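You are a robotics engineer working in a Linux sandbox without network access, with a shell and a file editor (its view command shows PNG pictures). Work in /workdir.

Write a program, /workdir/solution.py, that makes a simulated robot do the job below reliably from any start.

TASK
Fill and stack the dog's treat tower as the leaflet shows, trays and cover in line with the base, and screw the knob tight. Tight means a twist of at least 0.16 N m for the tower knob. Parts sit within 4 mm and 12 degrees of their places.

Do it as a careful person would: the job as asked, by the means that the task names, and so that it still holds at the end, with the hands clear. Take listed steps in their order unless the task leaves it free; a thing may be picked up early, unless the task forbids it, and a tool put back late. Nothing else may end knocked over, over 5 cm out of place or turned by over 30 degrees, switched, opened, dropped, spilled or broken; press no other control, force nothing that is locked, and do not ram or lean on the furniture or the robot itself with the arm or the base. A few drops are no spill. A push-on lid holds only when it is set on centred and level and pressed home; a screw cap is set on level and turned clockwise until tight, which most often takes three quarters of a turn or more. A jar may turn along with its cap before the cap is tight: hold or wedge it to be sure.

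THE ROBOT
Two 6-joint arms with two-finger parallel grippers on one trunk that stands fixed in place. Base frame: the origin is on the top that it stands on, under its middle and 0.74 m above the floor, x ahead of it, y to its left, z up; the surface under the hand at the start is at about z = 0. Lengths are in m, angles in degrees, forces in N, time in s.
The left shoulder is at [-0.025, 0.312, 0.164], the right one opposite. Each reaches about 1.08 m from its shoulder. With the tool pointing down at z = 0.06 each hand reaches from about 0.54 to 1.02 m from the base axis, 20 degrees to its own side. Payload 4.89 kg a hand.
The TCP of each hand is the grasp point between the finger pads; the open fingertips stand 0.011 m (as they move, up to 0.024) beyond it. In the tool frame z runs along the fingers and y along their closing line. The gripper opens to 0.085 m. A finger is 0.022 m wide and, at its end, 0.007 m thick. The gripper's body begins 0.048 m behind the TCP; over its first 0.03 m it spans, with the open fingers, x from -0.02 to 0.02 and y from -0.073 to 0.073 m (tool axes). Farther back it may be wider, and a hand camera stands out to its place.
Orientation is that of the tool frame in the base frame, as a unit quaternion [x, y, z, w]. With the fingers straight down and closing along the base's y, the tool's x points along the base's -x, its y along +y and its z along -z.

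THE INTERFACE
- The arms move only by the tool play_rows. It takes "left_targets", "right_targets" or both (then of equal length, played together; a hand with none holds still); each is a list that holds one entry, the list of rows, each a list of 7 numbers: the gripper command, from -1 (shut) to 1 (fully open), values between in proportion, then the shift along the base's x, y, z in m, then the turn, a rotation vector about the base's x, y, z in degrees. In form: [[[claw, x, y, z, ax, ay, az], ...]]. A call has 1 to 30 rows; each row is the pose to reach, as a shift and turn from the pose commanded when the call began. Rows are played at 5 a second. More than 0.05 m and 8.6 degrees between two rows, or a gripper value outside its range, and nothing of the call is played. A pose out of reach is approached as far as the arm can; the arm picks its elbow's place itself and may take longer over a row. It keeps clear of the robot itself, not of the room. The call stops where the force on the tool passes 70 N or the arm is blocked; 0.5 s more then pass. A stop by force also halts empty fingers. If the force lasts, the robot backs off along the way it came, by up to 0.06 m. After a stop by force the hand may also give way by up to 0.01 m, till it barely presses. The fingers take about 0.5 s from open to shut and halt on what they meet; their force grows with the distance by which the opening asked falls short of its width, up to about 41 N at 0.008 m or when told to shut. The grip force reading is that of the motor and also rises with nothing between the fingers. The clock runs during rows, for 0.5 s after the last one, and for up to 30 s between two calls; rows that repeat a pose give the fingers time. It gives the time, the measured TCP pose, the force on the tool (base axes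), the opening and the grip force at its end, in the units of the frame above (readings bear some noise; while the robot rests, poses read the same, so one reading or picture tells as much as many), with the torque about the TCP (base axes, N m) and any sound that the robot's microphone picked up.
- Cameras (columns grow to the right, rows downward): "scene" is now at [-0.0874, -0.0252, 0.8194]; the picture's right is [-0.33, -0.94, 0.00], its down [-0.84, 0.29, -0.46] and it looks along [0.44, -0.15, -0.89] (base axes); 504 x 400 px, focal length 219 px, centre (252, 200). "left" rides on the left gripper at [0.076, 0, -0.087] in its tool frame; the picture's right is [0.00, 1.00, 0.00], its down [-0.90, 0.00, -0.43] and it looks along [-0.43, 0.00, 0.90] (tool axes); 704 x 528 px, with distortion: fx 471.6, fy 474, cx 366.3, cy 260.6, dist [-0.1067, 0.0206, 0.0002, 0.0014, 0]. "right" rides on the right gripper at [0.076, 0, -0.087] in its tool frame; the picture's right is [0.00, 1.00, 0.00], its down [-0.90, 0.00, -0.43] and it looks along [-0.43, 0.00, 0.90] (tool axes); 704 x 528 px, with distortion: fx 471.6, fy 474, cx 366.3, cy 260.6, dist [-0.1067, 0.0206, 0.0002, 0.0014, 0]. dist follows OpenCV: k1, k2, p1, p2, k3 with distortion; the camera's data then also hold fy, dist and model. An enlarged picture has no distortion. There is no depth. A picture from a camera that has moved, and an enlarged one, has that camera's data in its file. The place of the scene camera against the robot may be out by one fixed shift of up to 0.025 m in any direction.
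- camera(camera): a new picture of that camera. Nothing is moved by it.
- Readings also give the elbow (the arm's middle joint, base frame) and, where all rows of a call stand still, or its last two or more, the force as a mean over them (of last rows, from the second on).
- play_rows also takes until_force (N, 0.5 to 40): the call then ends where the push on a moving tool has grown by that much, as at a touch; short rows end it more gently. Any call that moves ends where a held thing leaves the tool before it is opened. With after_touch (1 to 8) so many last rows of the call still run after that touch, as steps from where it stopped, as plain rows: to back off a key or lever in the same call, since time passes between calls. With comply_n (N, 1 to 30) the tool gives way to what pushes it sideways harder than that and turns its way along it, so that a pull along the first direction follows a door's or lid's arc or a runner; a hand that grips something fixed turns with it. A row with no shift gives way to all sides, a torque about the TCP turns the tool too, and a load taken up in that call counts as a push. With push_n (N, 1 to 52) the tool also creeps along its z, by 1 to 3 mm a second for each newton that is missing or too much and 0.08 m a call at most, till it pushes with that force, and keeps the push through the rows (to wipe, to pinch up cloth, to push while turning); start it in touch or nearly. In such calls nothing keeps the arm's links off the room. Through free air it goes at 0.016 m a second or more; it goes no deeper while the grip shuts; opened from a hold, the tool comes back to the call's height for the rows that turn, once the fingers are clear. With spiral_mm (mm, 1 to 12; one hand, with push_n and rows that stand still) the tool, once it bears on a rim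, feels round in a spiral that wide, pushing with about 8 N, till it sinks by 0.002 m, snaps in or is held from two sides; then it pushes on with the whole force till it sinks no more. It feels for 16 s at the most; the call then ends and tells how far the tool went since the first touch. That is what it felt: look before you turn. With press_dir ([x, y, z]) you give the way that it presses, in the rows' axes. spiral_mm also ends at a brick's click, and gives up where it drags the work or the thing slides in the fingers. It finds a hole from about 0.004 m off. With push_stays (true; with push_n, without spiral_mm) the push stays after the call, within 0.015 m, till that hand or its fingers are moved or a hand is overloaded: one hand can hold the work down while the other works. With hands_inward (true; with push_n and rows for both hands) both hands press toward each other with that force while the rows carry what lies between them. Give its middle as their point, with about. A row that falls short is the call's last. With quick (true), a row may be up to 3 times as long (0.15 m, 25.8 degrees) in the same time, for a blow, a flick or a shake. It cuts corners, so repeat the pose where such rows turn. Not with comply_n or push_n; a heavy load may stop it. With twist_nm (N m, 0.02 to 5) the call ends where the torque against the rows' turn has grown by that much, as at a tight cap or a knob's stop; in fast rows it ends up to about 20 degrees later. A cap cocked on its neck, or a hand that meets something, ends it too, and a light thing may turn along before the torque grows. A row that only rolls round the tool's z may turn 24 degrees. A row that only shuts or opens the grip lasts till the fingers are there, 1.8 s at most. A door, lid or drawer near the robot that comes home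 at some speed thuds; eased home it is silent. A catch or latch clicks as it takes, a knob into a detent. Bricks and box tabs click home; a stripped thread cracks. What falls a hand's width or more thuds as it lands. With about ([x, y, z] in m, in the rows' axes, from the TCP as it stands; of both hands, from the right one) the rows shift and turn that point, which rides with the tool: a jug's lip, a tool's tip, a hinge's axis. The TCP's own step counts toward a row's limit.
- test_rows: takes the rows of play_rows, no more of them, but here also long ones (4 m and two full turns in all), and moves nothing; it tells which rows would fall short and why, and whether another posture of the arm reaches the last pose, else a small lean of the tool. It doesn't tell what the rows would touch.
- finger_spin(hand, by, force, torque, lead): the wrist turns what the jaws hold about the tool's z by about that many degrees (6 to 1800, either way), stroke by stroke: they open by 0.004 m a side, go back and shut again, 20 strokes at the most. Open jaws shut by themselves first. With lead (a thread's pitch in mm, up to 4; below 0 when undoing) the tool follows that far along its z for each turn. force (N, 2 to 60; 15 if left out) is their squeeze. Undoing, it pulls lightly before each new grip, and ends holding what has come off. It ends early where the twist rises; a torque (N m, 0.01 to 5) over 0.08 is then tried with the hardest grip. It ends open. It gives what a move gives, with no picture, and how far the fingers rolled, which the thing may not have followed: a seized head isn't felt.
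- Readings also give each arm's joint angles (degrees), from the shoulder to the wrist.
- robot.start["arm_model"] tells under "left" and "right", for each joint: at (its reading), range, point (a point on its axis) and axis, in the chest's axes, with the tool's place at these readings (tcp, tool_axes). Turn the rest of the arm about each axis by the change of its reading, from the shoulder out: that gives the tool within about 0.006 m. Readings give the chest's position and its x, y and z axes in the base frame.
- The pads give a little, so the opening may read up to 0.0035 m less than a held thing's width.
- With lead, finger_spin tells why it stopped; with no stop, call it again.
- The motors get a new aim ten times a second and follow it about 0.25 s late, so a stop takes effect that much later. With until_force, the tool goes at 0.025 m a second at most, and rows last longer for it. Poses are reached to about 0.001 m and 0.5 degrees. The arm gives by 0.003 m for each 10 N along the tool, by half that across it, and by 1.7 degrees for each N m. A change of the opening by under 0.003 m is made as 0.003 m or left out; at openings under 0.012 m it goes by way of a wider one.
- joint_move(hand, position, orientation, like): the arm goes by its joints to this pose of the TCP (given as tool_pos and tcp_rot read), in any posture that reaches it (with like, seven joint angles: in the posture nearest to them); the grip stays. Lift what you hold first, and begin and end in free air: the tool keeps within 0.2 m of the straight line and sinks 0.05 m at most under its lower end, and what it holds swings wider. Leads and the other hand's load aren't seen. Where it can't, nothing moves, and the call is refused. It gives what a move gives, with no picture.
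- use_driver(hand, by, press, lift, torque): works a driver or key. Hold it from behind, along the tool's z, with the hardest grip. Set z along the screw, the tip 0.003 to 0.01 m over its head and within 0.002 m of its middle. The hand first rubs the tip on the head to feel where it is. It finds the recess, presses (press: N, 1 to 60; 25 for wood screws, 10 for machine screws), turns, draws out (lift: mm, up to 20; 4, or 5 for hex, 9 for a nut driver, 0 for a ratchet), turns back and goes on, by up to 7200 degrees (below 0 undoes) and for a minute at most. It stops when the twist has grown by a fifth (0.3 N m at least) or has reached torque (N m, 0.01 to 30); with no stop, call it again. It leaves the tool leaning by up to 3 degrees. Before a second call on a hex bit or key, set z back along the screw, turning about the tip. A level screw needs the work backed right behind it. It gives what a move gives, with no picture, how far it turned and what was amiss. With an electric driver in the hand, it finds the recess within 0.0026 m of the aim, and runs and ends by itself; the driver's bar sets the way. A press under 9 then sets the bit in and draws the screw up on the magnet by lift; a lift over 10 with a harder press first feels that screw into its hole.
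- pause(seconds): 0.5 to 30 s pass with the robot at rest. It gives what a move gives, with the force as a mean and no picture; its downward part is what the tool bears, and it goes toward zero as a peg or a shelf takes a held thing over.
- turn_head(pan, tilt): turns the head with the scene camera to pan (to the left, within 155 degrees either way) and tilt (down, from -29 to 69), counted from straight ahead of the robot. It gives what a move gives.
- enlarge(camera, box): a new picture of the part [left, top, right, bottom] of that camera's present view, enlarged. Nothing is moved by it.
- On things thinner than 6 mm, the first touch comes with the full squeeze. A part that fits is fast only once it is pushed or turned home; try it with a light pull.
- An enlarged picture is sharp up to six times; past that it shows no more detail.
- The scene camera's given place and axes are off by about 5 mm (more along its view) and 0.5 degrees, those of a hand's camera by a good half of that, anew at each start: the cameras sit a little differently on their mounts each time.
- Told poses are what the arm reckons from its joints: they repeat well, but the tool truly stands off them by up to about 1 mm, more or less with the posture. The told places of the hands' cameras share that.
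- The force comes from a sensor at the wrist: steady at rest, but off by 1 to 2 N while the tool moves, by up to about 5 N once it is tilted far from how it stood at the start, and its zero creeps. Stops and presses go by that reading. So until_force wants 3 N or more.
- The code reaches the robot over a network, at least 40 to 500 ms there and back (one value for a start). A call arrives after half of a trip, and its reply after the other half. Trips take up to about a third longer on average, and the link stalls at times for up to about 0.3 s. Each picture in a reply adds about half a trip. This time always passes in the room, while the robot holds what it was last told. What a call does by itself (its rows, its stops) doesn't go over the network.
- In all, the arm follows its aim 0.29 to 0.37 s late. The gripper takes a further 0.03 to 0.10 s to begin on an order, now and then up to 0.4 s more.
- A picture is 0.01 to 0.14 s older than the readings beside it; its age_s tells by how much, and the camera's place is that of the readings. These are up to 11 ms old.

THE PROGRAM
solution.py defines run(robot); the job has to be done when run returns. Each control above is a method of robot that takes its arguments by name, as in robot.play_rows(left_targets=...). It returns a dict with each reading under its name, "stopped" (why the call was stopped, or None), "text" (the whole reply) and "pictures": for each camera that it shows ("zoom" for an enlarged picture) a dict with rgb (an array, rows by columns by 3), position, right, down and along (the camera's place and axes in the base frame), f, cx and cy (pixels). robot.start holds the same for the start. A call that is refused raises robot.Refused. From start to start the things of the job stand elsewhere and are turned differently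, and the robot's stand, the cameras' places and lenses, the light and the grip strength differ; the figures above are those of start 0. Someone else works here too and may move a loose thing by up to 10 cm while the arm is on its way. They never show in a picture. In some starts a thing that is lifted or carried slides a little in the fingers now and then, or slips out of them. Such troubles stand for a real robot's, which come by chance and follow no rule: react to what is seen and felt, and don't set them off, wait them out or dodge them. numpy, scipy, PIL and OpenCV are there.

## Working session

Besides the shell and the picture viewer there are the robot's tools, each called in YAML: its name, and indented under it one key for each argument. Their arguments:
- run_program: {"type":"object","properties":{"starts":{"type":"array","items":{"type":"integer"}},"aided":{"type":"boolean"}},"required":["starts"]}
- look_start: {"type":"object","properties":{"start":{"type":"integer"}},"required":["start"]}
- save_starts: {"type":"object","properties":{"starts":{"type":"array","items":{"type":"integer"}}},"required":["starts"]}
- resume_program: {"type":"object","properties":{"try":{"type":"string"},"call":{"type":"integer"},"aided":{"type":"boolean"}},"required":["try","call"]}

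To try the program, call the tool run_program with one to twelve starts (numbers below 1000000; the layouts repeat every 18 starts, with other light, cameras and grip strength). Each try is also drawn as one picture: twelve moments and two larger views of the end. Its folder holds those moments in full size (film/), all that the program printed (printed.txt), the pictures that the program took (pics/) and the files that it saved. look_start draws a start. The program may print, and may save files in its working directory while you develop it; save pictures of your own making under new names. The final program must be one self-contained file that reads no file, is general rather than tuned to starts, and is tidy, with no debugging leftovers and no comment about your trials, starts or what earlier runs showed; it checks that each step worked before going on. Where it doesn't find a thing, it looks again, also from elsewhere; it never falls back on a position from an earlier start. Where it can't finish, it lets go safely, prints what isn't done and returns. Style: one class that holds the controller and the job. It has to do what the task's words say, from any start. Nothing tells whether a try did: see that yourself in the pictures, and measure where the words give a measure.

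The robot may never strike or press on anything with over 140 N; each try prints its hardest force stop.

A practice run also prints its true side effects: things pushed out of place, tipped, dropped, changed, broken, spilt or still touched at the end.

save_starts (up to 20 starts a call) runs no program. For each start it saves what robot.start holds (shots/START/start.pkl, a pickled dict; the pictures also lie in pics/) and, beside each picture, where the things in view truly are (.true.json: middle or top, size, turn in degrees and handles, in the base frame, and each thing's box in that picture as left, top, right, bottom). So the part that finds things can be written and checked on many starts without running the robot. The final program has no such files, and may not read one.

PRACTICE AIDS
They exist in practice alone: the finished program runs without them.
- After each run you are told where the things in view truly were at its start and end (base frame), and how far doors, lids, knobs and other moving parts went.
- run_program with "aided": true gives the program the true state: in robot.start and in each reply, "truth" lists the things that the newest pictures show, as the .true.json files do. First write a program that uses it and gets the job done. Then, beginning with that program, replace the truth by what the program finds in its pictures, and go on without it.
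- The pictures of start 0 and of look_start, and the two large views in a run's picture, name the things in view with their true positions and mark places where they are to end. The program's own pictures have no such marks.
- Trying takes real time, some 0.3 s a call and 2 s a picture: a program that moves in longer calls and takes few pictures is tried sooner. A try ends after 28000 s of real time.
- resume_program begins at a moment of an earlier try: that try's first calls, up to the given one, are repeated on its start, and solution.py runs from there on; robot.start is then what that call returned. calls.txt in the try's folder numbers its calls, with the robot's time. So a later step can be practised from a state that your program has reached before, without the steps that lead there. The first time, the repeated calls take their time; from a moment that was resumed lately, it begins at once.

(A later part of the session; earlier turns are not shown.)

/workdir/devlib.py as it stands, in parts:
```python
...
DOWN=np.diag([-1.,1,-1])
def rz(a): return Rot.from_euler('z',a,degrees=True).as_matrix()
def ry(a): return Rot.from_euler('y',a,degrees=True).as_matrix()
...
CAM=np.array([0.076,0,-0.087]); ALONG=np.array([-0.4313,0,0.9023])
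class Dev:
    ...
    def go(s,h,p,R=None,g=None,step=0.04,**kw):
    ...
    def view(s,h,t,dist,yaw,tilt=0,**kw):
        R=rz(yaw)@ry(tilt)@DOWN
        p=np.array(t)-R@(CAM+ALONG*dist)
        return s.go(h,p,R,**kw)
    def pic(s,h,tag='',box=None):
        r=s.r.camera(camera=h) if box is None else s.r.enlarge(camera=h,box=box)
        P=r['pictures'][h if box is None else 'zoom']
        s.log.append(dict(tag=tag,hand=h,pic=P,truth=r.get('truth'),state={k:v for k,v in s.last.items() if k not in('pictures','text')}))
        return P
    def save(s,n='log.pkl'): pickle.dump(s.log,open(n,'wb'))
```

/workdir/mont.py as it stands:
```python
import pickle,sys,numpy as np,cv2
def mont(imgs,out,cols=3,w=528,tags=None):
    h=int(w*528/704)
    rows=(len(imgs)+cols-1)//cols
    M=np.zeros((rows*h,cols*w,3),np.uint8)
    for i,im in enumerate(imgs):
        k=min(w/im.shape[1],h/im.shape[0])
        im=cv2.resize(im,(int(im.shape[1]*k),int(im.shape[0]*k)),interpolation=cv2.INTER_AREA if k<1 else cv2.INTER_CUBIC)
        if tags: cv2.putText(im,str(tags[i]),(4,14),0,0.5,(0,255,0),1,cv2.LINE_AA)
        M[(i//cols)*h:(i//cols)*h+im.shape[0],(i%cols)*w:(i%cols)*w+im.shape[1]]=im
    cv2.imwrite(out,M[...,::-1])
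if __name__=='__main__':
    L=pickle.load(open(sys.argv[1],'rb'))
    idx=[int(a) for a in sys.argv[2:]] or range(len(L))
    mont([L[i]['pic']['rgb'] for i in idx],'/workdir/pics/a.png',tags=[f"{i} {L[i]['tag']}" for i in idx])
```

View /workdir/pics/a.png

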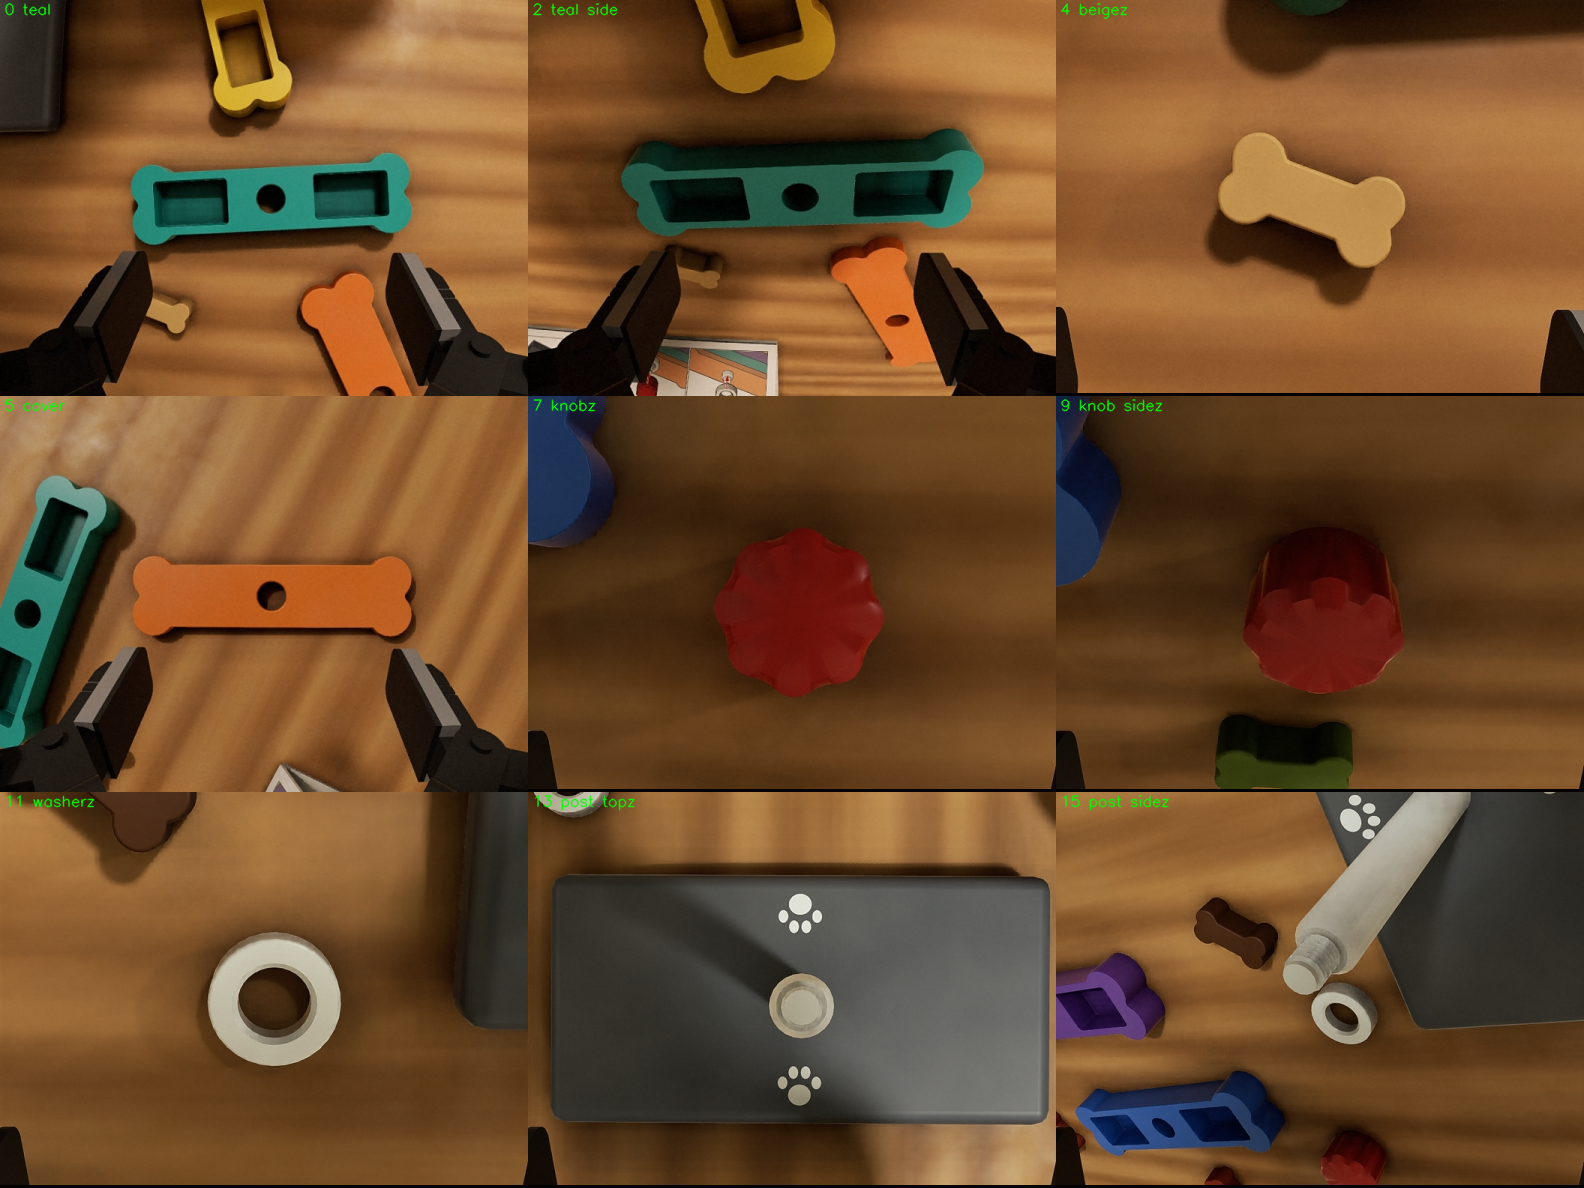

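```bash
cd /workdir; cat > geo.py <<'E'
import numpy as np, cv2
def project(P,X):
    X=np.asarray(X,float)-P['position']
    x,y,z=X@P['right'],X@P['down'],X@P['along']
    x,y=x/z,y/z
    if 'dist' in P:
        k1,k2,p1,p2,k3=P['dist']; r=x*x+y*y; g=1+k1*r+k2*r*r+k3*r**3
        x,y=x*g+2*p1*x*y+p2*(r+2*x*x),y*g+p1*(r+2*y*y)+2*p2*x*y
    return np.stack([P['f']*x+P['cx'],P.get('fy',P['f'])*y+P['cy']],-1)
def rect(P,c,u,v,hu,hv,res):
    a=np.arange(-hu,hu+1e-9,res); b=np.arange(-hv,hv+1e-9,res)
    X=np.array(c)+a[None,:,None]*np.array(u)+b[:,None,None]*np.array(v)
    m=project(P,X).astype(np.float32)
    return cv2.remap(P['rgb'],m[...,0],m[...,1],cv2.INTER_CUBIC)
def grid(im,hu,hv,res,step=0.005):
    im=im.copy()
    for a in np.arange(-int(hu/step),int(hu/step)+1):
        for b in np.arange(-int(hv/step),int(hv/step)+1):
            p=(int(round((a*step+hu)/res)),int(round((b*step+hv)/res)))
            cv2.circle(im,p,2 if a%2==0 and b%2==0 else 1,(255,255,0) if a and b else (255,0,0),-1)
    return im
E
python3 - <<'E'
import pickle,numpy as np,cv2
from geo import *
L=pickle.load(open('runs/006_start11/log.pkl','rb'))
print({k:v for k,v in L[1]['pic'].items() if k!='rgb'}); print({k:v for k,v in L[0]['pic'].items() if k!='rgb'})
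def uv(a): a=np.radians(a); return [np.cos(a),np.sin(a),0],[np.sin(a),-np.cos(a),0]
def edges(im,res,hu,hv,row=None,col=None):
    g=im.astype(float); p=g[int((row+hv)/res)] if row is not None else g[:,int((col+hu)/res)]
    d=np.linalg.norm(p[2:]-p[:-2],axis=1); d=np.convolve(d,np.ones(3)/3,'same')
    return [round(((i+1)*res-(hu if row is not None else hv))*1e3,1) for i in range(3,len(d)-3) if d[i]>10 and d[i]==d[i-3:i+4].max()]
r=0.00015
im=rect(L[0]['pic'],[0.356,0.333,0.023],*uv(-87),0.11,0.036,r)
im=rect(L[0]['pic'],[0.356,0.333,0.023],*uv(-87),0.11,0.036,r)
print('tray row0',edges(im,r,.11,.036,row=0.001)); print('tray row13',edges(im,r,.11,.036,row=0.013))
for c in (-.086,-.06,-.02,0,.02,.06,.086): print('tray col',c,edges(im,r,.11,.036,col=c))
A=grid(im,.11,.036,r)
r=0.0001
b=rect(L[4]['pic'],[0.441,0.249,0.016],*uv(70),0.03,0.024,r)
print('treat',edges(b,r,.03,.024,row=0),edges(b,r,.03,.024,row=0.006),edges(b,r,.03,.024,col=0),edges(b,r,.03,.024,col=0.016))
k=rect(L[7]['pic'],[0.419,-0.049,0.028],*uv(-139),0.024,0.024,r)
w=rect(L[11]['pic'],[0.3,-0.007,0.01],*uv(0),0.0193,0.024,r)
print('washer',edges(w,r,.0193,.024,col=0))
B=np.hstack([grid(b,.03,.024,r),grid(k,.024,.024,r),grid(w,.0193,.024,r)])
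W=max(A.shape[1],B.shape[1]); pad=lambda a:np.pad(a,((0,0),(0,W-a.shape[1]),(0,0)))
cv2.imwrite('pics/a.png',np.vstack([pad(A),pad(B)])[...,::-1])
E
```

```text
{'position': array([0.3552, 0.3323, 0.2733]), 'right': array([-0.0016,  1.    ,  0.001 ]), 'down': array([ 1.    ,  0.0016, -0.0034]), 'along': array([-0.0034,  0.001 , -1.    ]), 'f': 919.4, 'cx': 353.3, 'cy': 263.6, 'age_s': 0.041}
{'position': array([0.3551, 0.3324, 0.2733]), 'right': array([-1.7e-03,  1.0e+00,  5.0e-04]), 'down': array([ 1.    ,  0.0017, -0.003 ]), 'along': array([-3.e-03,  5.e-04, -1.e+00]), 'f': 471.6, 'cx': 366.3, 'cy': 260.6, 'fy': 474.0, 'dist': array([-0.1067,  0.0206,  0.0002,  0.0014,  0.    ]), 'model': 'radial', 'age_s': 0.031}
tray row0 [-92.5, -80.6, -70.1, -27.1, -7.0, 13.1, 14.0, 34.0, 38.2, 87.5, 99.4, 102.8, 103.7]
tray row13 [-97.1, -80.6, -27.1, 34.1, 86.0, 87.5, 104.0]
tray col -0.086 [-28.0, 27.3]
tray col -0.06 [-22.6, -17.8, -16.8, -15.2, 2.8, 14.7, 16.2, 21.8]
tray col -0.02 [-22.6, 21.9]
tray col 0 [-22.6, -10.3, 9.6, 21.9]
tray col 0.02 [-34.6, -22.6, 21.9]
tray col 0.06 [-22.6, -16.8, -15.3, 2.8, 14.8, 16.2, 21.9]
tray col 0.086 [-28.5, -16.4, 15.8, 28.0]
treat [-24.4, 18.1] [-25.7, 19.1] [-7.7, -6.1, -5.1, 8.1, 8.6, 19.3, 20.2] [-9.4, -8.4, 11.0, 11.8, 19.3, 20.6]
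washer [-20.7, -13.4, -11.7, 8.1, 16.6, 17.2]
```

View /workdir/pics/a.png

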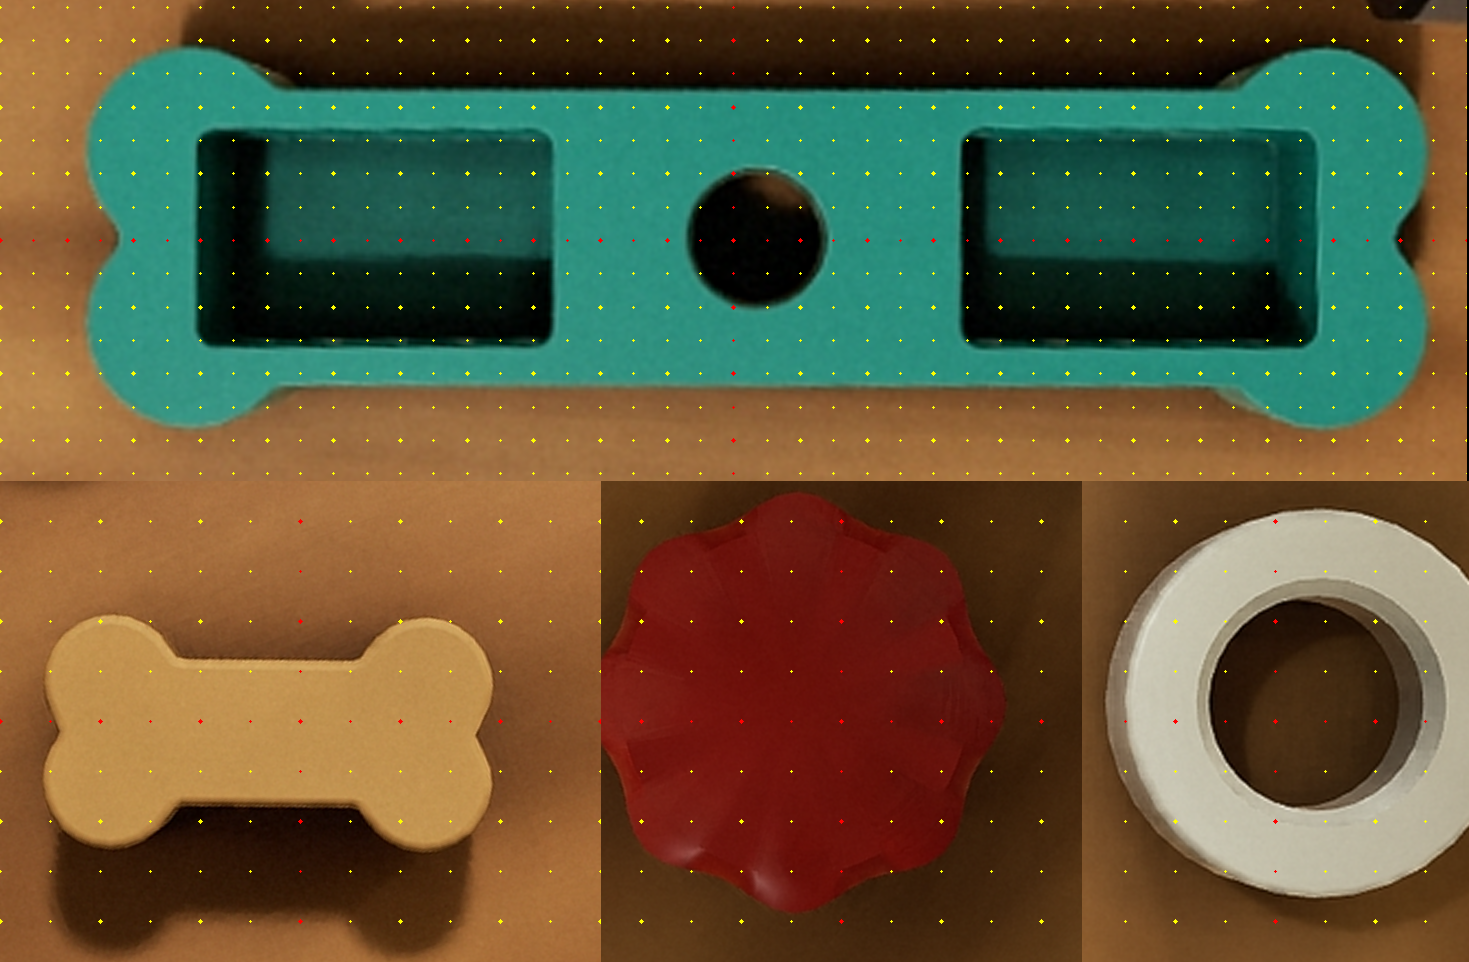

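```bash
cd /workdir
cat > solution.py <<'E'
import sys,os,time; sys.path.insert(0,'/workdir')
from devlib import *
def run(robot):
    d=Dev(robot); t0=time.time()
    B=[0.185,0.103,0.02]
    d.go('left',[0.42,0.5,0.45],rz(20)@DOWN)
    d.go('right',[0.4,-0.1,0.35],DOWN)
    for yaw,tilt,dist in [(0,0,.34),(0,25,.3),(60,25,.3),(60,0,.32),(120,10,.3),(180,20,.3),(150,-10,.33),(90,-20,.36),(0,-15,.36),(-60,0,.32),(-90,15,.3)]:
        d.view('right',B,dist,yaw,tilt); d.pic('right','cal')
    d.go('right',[0.4,-0.1,0.3],DOWN)
    # side view of the post: camera level, from ahead-right
    R=rz(-135)@ry(-60)@DOWN
    R=rz(-60)@ry(80)@DOWN
    d.go('right',np.array([0.185,0.103,0.14])-R@(CAM+ALONG*0.2),rz(-60)@ry(0)@DOWN) if 0 else None
    R=rz(120)@ry(-55)@DOWN
    R2=rz(-60)@ry(100)@DOWN
    d.view('right',[0.185,0.103,0.14],0.2,-60,85); d.pic('right','post'); d.pic('right','postz',[366-88,260-66,366+88,260+66])
    d.go('right',[0.4,-0.2,0.3],DOWN)
    d.go('left',[0.4,0.15,0.2],rz(0)@DOWN)
    d.view('right',[0.38,0.15,0.29],0.35,-90,100); d.pic('right','hand')
    d.go('left',[0.4,0.15,0.2],rz(90)@DOWN); d.pic('right','hand')
    d.go('left',[0.4,0.15,0.2],rz(90)@DOWN,g=-0.5); d.pic('right','hand')
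    d.go('right',[0.4,-0.3,0.3],DOWN)
    d.go('left',[0.42,0.5,0.45],rz(20)@DOWN)
    d.view('right',[0.0,0,0.15],0.4,-30,85); d.pic('right','mast')
    d.go('right',[0.45,-0.4,0.3],DOWN)
    d.view('right',[0.68,-0.05,0.12],0.45,-90,70); d.pic('right','leaflet')
    d.go('right',[0.55,-0.42,0.2],DOWN)
    for g in (1,0.6,0.3,0,-0.3,-0.5,-0.7,-1):
        d.go('right',[0.55,-0.42,0.032],DOWN,g=g); d.go('right',[0.55,-0.42,0.032],DOWN)
        r=d.go('right',[0.55,-0.42,0.005],DOWN,step=0.001,until_force=4)
        print(g,r['right_width'],r['right_tool_pos'],r['right_contact_force'],r['right_gripper_force'])
    d.go('right',[0.55,-0.42,0.2],DOWN)
    for pan,tilt in [(0,30),(-60,30),(60,30),(-130,30),(130,30),(0,0)]:
        r=robot.turn_head(pan=pan,tilt=tilt); d.pic('scene','room')
    print(r['text'])
    print(time.time()-t0, d.last['time_s'])
    d.save()
E
```

```text
(no output)
```

run_program:
  starts: [11]

```text
start 11: the program ran to its end; ended at 138 s after 81 calls; force stops 0; side effects: none; picture: runs/007_start11/film.png
truly, at the start (base frame, m): tower base middle [0.185, 0.103, 0.077], turned -180.0 degrees; blue swing tray middle [0.382, -0.204, 0.012], turned -85.0 degrees; beige bone treat middle [0.65, -0.225, 0.008], turned -117.0 degrees; beige bone treat middle [0.441, 0.249, 0.008], turned 70.0 degrees; yellow swing tray middle [0.19, 0.298, 0.012], turned -166.0 degrees; red bone treat middle [0.472, -0.198, 0.008], turned -166.0 degrees; red bone treat middle [0.411, -0.383, 0.008], turned 19.0 degrees; purple swing tray middle [0.268, -0.254, 0.012], turned -89.0 degrees; green bone treat middle [0.115, -0.26, 0.008], turned 159.0 degrees; green bone treat middle [0.491, -0.063, 0.008], turned 83.0 degrees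; teal swing tray middle [0.356, 0.333, 0.012], turned -87.0 degrees; brown bone treat middle [0.663, -0.311, 0.008], turned 120.0 degrees; brown bone treat middle [0.236, -0.051, 0.008], turned -131.0 degrees; orange tower cover middle [0.511, 0.42, 0.006], turned -155.0 degrees; thick washer middle [0.3, -0.007, 0.005], turned 168.0 degrees; tower knob middle [0.419, -0.049, 0.014], turned -139.0 degrees
truly, at the end (base frame, m): tower base middle [0.185, 0.103, 0.077], turned -180.0 degrees; beige bone treat middle [0.65, -0.225, 0.008], turned -117.0 degrees; yellow swing tray middle [0.19, 0.298, 0.012], turned -166.0 degrees; red bone treat middle [0.472, -0.198, 0.008], turned -166.0 degrees; green bone treat middle [0.491, -0.063, 0.008], turned 83.0 degrees; brown bone treat middle [0.663, -0.311, 0.008], turned 120.0 degrees; orange tower cover middle [0.511, 0.42, 0.006], turned -155.0 degrees
ked; the commanded pose now lies on the row's line, as far along as the tool got
1 0.0851 [0.5501, -0.4196, 0.0109] [0.6, 0.6, 0.6] 0.1
STOPPED stopped in row 19 (right hand): the force on the tool changed by as much as was asked; the commanded pose now lies on the row's line, as far along as the tool got
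0.6 0.0683 [0.5503, -0.4202, 0.0167] [0.1, -0.5, 1.1] 0.1
STOPPED stopped in row 16 (right hand): the force on the tool changed by as much as was asked; the commanded pose now lies on the row's line, as far along as the tool got
0.3 0.0551 [0.5499, -0.4199, 0.0199] [0.0, 0.2, 1.1] 0.1
STOPPED stopped in row 13 (right hand): the force on the tool changed by as much as was asked; the commanded pose now lies on the row's line, as far along as the tool got
0 0.0422 [0.5506, -0.4199, 0.0223] [0.5, -0.1, 0.6] 0.1
STOPPED stopped in row 12 (right hand): the force on the tool changed by as much as was asked; the commanded pose now lies on the row's line, as far along as the tool got
-0.3 0.0287 [0.5505, -0.4199, 0.0235] [0.4, 0.4, 0.9] 0.2
STOPPED stopped in row 13 (right hand): the force on the tool changed by as much as was asked; the commanded pose now lies on the row's line, as far along as the tool got
-0.5 0.0215 [0.5507, -0.4207, 0.024] [-0.2, -0.1, 0.7] 0.0
STOPPED stopped in row 11 (right hand): the force on the tool changed by as much as was asked; the commanded pose now lies on the row's line, as far along as the tool got
-0.7 0.0125 [0.5504, -0.4194, 0.0242] [0.0, 0.7, 0.6] 0.1
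STOPPED stopped in row 12 (right hand): the force on the tool changed by as much as was asked; the commanded pose now lies on the row's line, as far along as the tool got
-1 0.0 [0.5502, -0.42, 0.0237] [0.1, 0.6, 0.8] 28.0
time_s: 137.4
left_tool_pos: [0.4201, 0.4995, 0.4497]
left_tcp_rot: [-0.173, 0.985, 0.001, -0.002]
left_contact_force: [-0.2, -0.2, 0.0]
left_ft_torque: [0.02, -0.04, 0.0]
left_width: 0.0211
left_gripper_force: 0.1
left_joint angles: [-33.6, -17.5, 0.0, 89.2, 71.6, 90.2, -13.6]
left_elbow: [-0.042, 0.3441, 0.5689]
right_tool_pos: [0.5496, -0.42, 0.1999]
right_tcp_rot: [0.0, 1.0, 0.0, 0.0]
right_contact_force: [0.4, 0.2, 0.0]
right_ft_torque: [-0.05, 0.06, -0.02]
right_width: 0.0
right_gripper_force: 27.9
right_joint angles: [-15.9, 1.0, 0.0, 111.0, 112.0, 90.0, -15.9]
right_elbow: [0.069, -0.415, 0.589]
chest position: [-0.0002, 0.0001, 0.1639]
chest axes: [[1.0, 0.0, 0.0], [0.0, 1.0, 0.0], [0.0, 0.0, 1.0]]
head pan, tilt: [-0.1, 0.1]
49.13478183746338 121.3
```

```bash
cd /workdir; grep -E "short" runs/007_start11/printed.txt | cut -c1-250;  python3 mont.py runs/007_start11/log.pkl 11 12 13 14 15 16 17 19 20
```

```text
short right [0.154 0.157 0.222] [0.061 0.109 0.228] ['right hand out of reach, approached as far as the arm can: row 2 (row 2: the arm would meet the other arm; short by 0.014 m and 7.0 degrees)']
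short right [0.185 0.107 0.211] [0.062 0.109 0.228] ['right hand out of reach, approached as far as the arm can: row 1 (row 1: the arm would meet the other arm; short by 0.011 m and 7.0 degrees)']
```

View /workdir/pics/a.png

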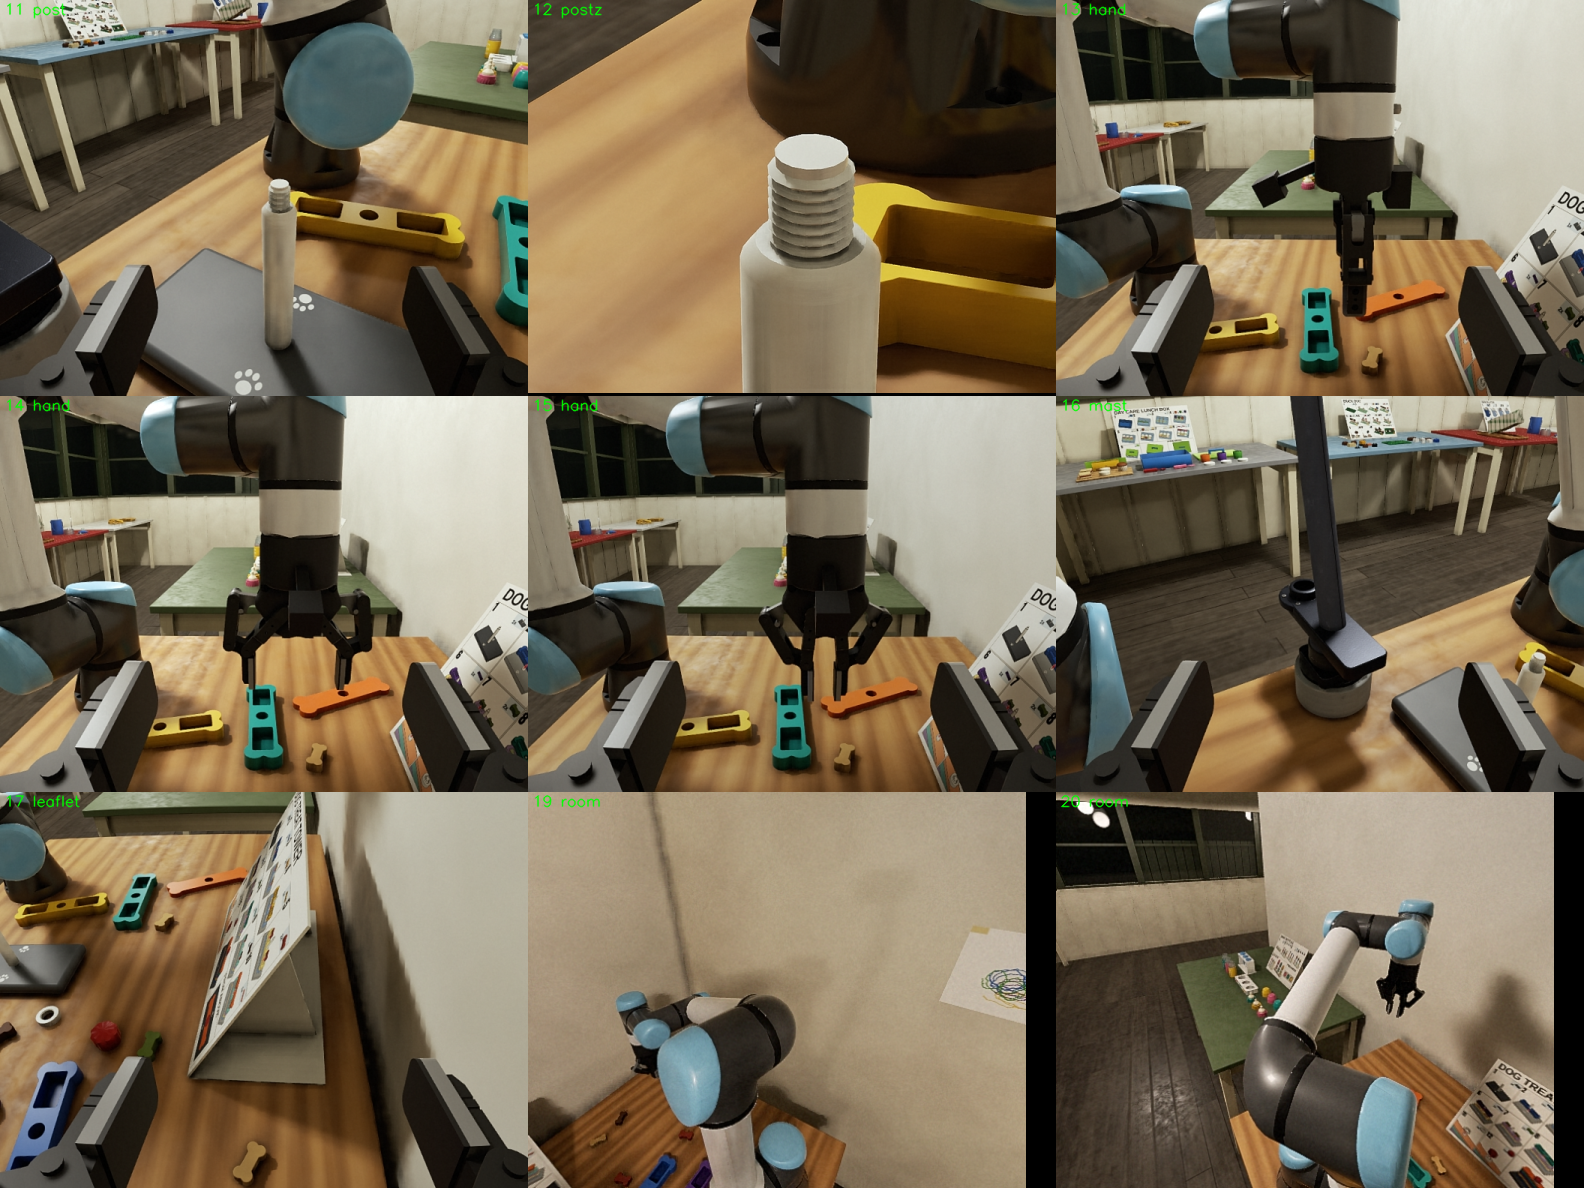

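```bash
cd /workdir; python3 - <<'E'
import pickle,numpy as np,cv2
from geo import *
L=pickle.load(open('runs/007_start11/log.pkl','rb'))
def g2(im,hu,hv,res,step):
    im=im.copy()
    for a in np.arange(-int(hu/step),int(hu/step)+1):
        for b in np.arange(-int(hv/step),int(hv/step)+1):
            p=(int(round((a*step+hu)/res)),int(round((b*step+hv)/res)))
            cv2.circle(im,p,2 if a%5==0 and b%5==0 else 1,(0,255,0) if a and b else (255,0,0),-1)
    return im
br=lambda a:(255*(a/255.)**0.6).astype(np.uint8)
r=0.0007
A=g2(br(rect(L[13]['pic'],[0.4,0.15,0.35],[1,0,0],[0,0,-1],0.13,0.18,r)),.13,.18,r,.01)
B=g2(br(rect(L[14]['pic'],[0.4,0.15,0.35],[1,0,0],[0,0,-1],0.1,0.18,r)),.1,.18,r,.01)
C=g2(br(rect(L[15]['pic'],[0.4,0.15,0.35],[1,0,0],[0,0,-1],0.1,0.18,r)),.1,.18,r,.01)
D=g2(br(rect(L[16]['pic'],[0.,0.0,0.15],[1,0,0],[0,0,-1],0.15,0.18,r)),.15,.18,r,.01)
print(L[16]['pic']['position'])
cv2.imwrite('pics/a.png',np.hstack([A,B,C,D])[...,::-1])
E
```

```text
[ 0.2985 -0.172   0.3547]
```

View /workdir/pics/a.png

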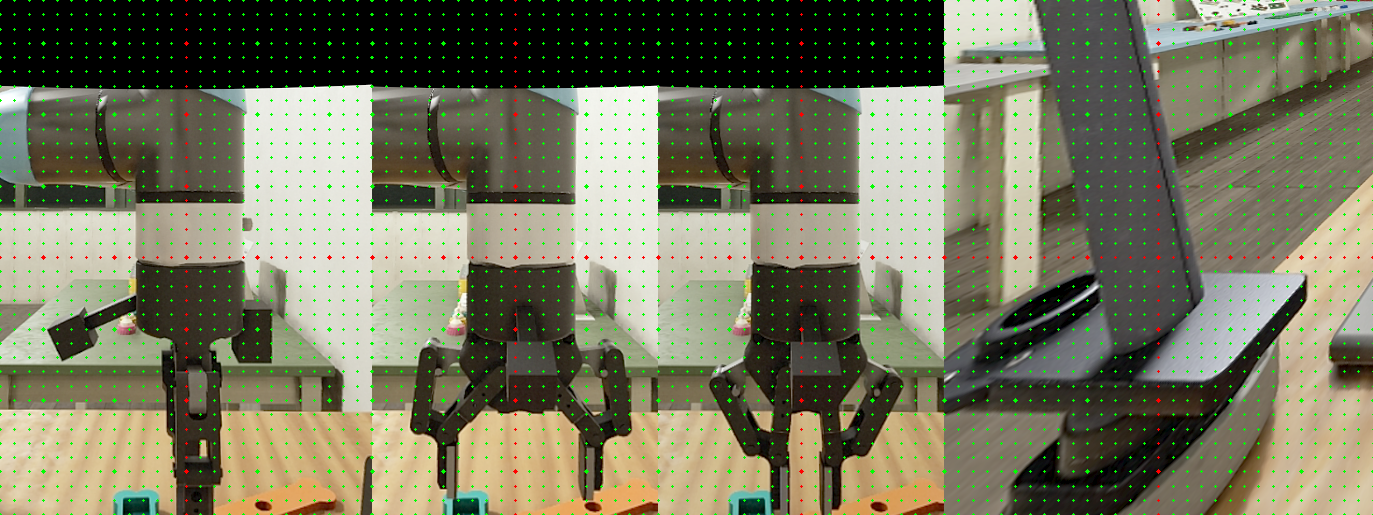

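```bash
cd /workdir
python3 - <<'E'
import pickle,numpy as np,cv2
from geo import *
from scipy.optimize import least_squares
from scipy.spatial.transform import Rotation as Rot
L=pickle.load(open('runs/007_start11/log.pkl','rb'))
def corr(P,c):
    R=np.stack([P['right'],P['down'],P['along']],1); Q=dict(P)
    Q['position']=P['position']+R@c[:3]; R=R@Rot.from_rotvec(c[3:]).as_matrix()
    Q['right'],Q['down'],Q['along']=R.T; return Q
obs=[]
res=0.0002
for i in range(11):
    P=L[i]['pic']
    for sg in (1,-1):
        c=np.array([0.185,0.103+sg*0.042,0.02])
        im=rect(P,c,[1,0,0],[0,sg,0],0.022,0.018,res).astype(float).min(2)
        bg=cv2.morphologyEx(im,cv2.MORPH_OPEN,np.ones((75,75)))
        t=(im-bg)/np.maximum(cv2.dilate(im-bg,np.ones((25,25))),40)
        n,lab,st,ce=cv2.connectedComponentsWithStats((t>0.5).astype(np.uint8))
        B=[(st[k,4]*res*res*1e6,ce[k]*res-[.022,.018]) for k in range(1,n) if 8<st[k,4]*res*res*1e6<110]
        if len(B)!=5: print(i,sg,'skip',len(B)); continue
        B.sort(key=lambda b:b[1][0])
        if i==2: print([(round(a,1),np.round(p*1e3,1)) for a,p in B])
        for j,(a,p) in enumerate(B): obs.append((i,(0 if sg>0 else 5)+j,project(P,c+[p[0],sg*p[1],0])))
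def f(x):
    X=np.c_[x[7:].reshape(10,2),np.full(10,x[6])]
    Q=[corr(L[i]['pic'],x[:6]) for i in range(11)]
    return np.concatenate([project(Q[i],X[j])-u for i,j,u in obs])
x0=np.r_[np.zeros(6),0.02,np.tile([0.185,0.103],10)]
s=least_squares(f,x0,loss='soft_l1',f_scale=0.5,x_scale=0.001)
print('rms',np.sqrt(np.mean(s.fun**2)),'t',s.x[:3]*1e3,'w',np.degrees(s.x[3:6]),'z',s.x[6]); X=s.x[7:].reshape(10,2); print(X.mean(0)); print(np.round((X-X.mean(0))*1e3,1))
r=s.fun.reshape(-1,2)
for i in range(11): print(i,np.round(r[[o[0]==i for o in obs]].mean(0),2))
np.save('pics/c11r.npy',s.x[:6])
c=np.r_[X.mean(0),s.x[6]]
Q=corr(L[5]['pic'],s.x[:6]); A=grid(rect(corr(L[2]['pic'],s.x[:6]),c,[1,0,0],[0,-1,0],0.13,0.07,0.00025),.13,.07,.00025)
P=corr(L[12]['pic'],s.x[:6]); v=np.r_[c[:2],0]-P['position']; v[2]=0; v/=np.linalg.norm(v)
B=grid(rect(P,[c[0],c[1],0.14],[v[1],-v[0],0],[0,0,-1],0.014,0.0224,0.00008),.014,.0224,.00008,0.001*2)
print(A.shape,B.shape,P['position'])
cv2.imwrite('pics/a.png',np.hstack([A[:560],B[:560]])[...,::-1])
E
```

```text
0 -1 skip 6
1 1 skip 6
2 1 skip 6
2 -1 skip 6
3 1 skip 3
3 -1 skip 6
4 1 skip 9
4 -1 skip 6
5 1 skip 8
5 -1 skip 6
7 1 skip 3
7 -1 skip 6
8 1 skip 6
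9 1 skip 6
10 1 skip 6
10 -1 skip 6
rms 0.07533572133693775 t [-0.19748458 -5.58531919 -0.73413686] w [-0.40843768 -0.3343918  -0.25073491] z 0.024417056310300236
[0.18491396 0.10340495]
[[ -8.2  40.1]
 [ -3.   35.1]
 [ -0.1  45.9]
 [  2.8  35.1]
 [  7.9  40. ]
 [ -7.9 -40. ]
 [ -2.9 -35.1]
 [  0.1 -45.9]
 [  3.1 -35.1]
 [  8.1 -40. ]]
0 [-0.07 -0.02]
1 [0. 0.]
2 [nan nan]
3 [nan nan]
4 [nan nan]
5 [nan nan]
6 [-0.01  0.01]
7 [nan nan]
8 [ 0.09 -0.12]
9 [-0.01  0.14]
10 [nan nan]
(561, 1041, 3) (561, 351, 3) [ 0.27142587 -0.04390002  0.2487876 ]<stdin>:33: RuntimeWarning: Mean of empty slice.
numpy/_core/_methods.py:136: RuntimeWarning: invalid value encountered in divide
  ret = um.true_divide(
```

View /workdir/pics/a.png

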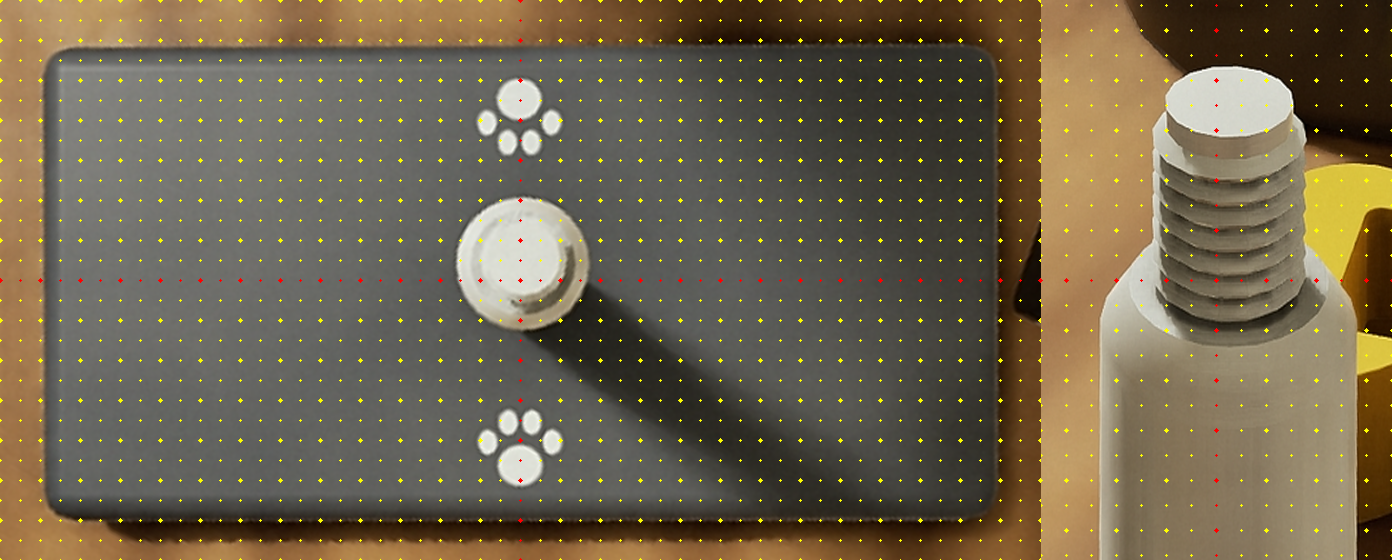

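```bash
cd /workdir
python3 - <<'E'
import pickle,numpy as np,cv2
from geo import *
ims=[]
for s in range(18):
    d=pickle.load(open(f'shots/{s}/start.pkl','rb')); P=d['pictures']['scene']
    m=d['arm_model']['right']; p=np.array(m['point'])
    print(s,P['f'],d['pictures']['left']['f'],d['pictures']['right']['f'],p[0],round(np.linalg.norm(p[6]-m['tcp']),4),np.round(d['left_tool_pos'],2),np.round(d['right_tool_pos'],2))
    im=rect(P,[0.4,-0.1,0],[0,-1,0],[-1,0,0],1.0,0.65,0.0053)
    for x in (0,.7,.8,.9): cv2.line(im,(0,int((1.05-x)/.0053)),(400,int((1.05-x)/.0053)),(0,255,0),1)
    for y in (.6,0,-.6,-.7,-.8): cv2.line(im,(int((0.9-y)/.0053),0),(int((0.9-y)/.0053),400),(0,0,255),1)
    ims.append(im)
ims+=[ims[0]*0]*2
cv2.imwrite('pics/a.png',np.vstack([np.hstack(ims[i:i+4]) for i in range(0,20,4)])[...,::-1])
E
```

```text
0 218.9 471.6 471.6 [ 0.06 -0.42  0.  ] 0.1421 [ 0.47 -0.07  0.25] [ 0.41 -0.52  0.36]
1 219.4 471.6 471.6 [ 0.06 -0.42  0.  ] 0.1421 [0.55 0.08 0.31] [ 0.5  -0.48  0.25]
2 189.0 471.6 471.6 [ 0.06 -0.42  0.  ] 0.1421 [0.56 0.06 0.27] [ 0.52 -0.5   0.36]
3 190.8 471.6 471.6 [ 0.06 -0.42  0.  ] 0.142 [ 0.47 -0.09  0.28] [ 0.41 -0.45  0.35]
4 201.3 471.6 471.6 [ 0.06 -0.42  0.  ] 0.1421 [0.56 0.07 0.29] [ 0.5  -0.42  0.29]
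5 197.0 471.6 471.6 [ 0.06 -0.42  0.  ] 0.142 [0.51 0.23 0.34] [ 0.69 -0.38  0.27]
6 217.7 471.6 471.6 [ 0.06 -0.42  0.  ] 0.142 [ 0.38 -0.06  0.32] [ 0.42 -0.6   0.31]
7 250.7 471.6 471.6 [ 0.06 -0.42  0.  ] 0.1421 [0.56 0.27 0.34] [ 0.58 -0.27  0.27]
8 220.2 471.6 471.6 [ 0.06 -0.42  0.  ] 0.1421 [ 0.47 -0.02  0.29] [ 0.37 -0.53  0.26]
9 208.1 471.6 471.6 [ 0.06 -0.42  0.  ] 0.1421 [0.56 0.07 0.35] [ 0.61 -0.34  0.35]
10 212.4 471.6 471.6 [ 0.06 -0.42  0.  ] 0.1421 [ 0.55 -0.09  0.26] [ 0.49 -0.62  0.29]
11 254.7 471.6 471.6 [ 0.06 -0.42  0.  ] 0.142 [0.59 0.22 0.35] [ 0.61 -0.37  0.25]
12 260.0 471.6 471.6 [ 0.06 -0.42  0.  ] 0.142 [0.68 0.22 0.25] [ 0.5  -0.26  0.34]
13 257.1 471.6 471.6 [ 0.06 -0.42  0.  ] 0.142 [ 0.39 -0.01  0.35] [ 0.46 -0.62  0.26]
14 251.5 471.6 471.6 [ 0.06 -0.42  0.  ] 0.142 [ 0.56 -0.01  0.3 ] [ 0.57 -0.52  0.36]
15 200.7 471.6 471.6 [ 0.06 -0.42  0.  ] 0.142 [0.54 0.14 0.34] [ 0.64 -0.45  0.27]
16 198.7 471.6 471.6 [ 0.06 -0.42  0.  ] 0.1421 [0.56 0.05 0.3 ] [ 0.5  -0.42  0.28]
17 207.0 471.6 471.6 [ 0.06 -0.42  0.  ] 0.1421 [0.62 0.28 0.29] [ 0.58 -0.18  0.28]
```

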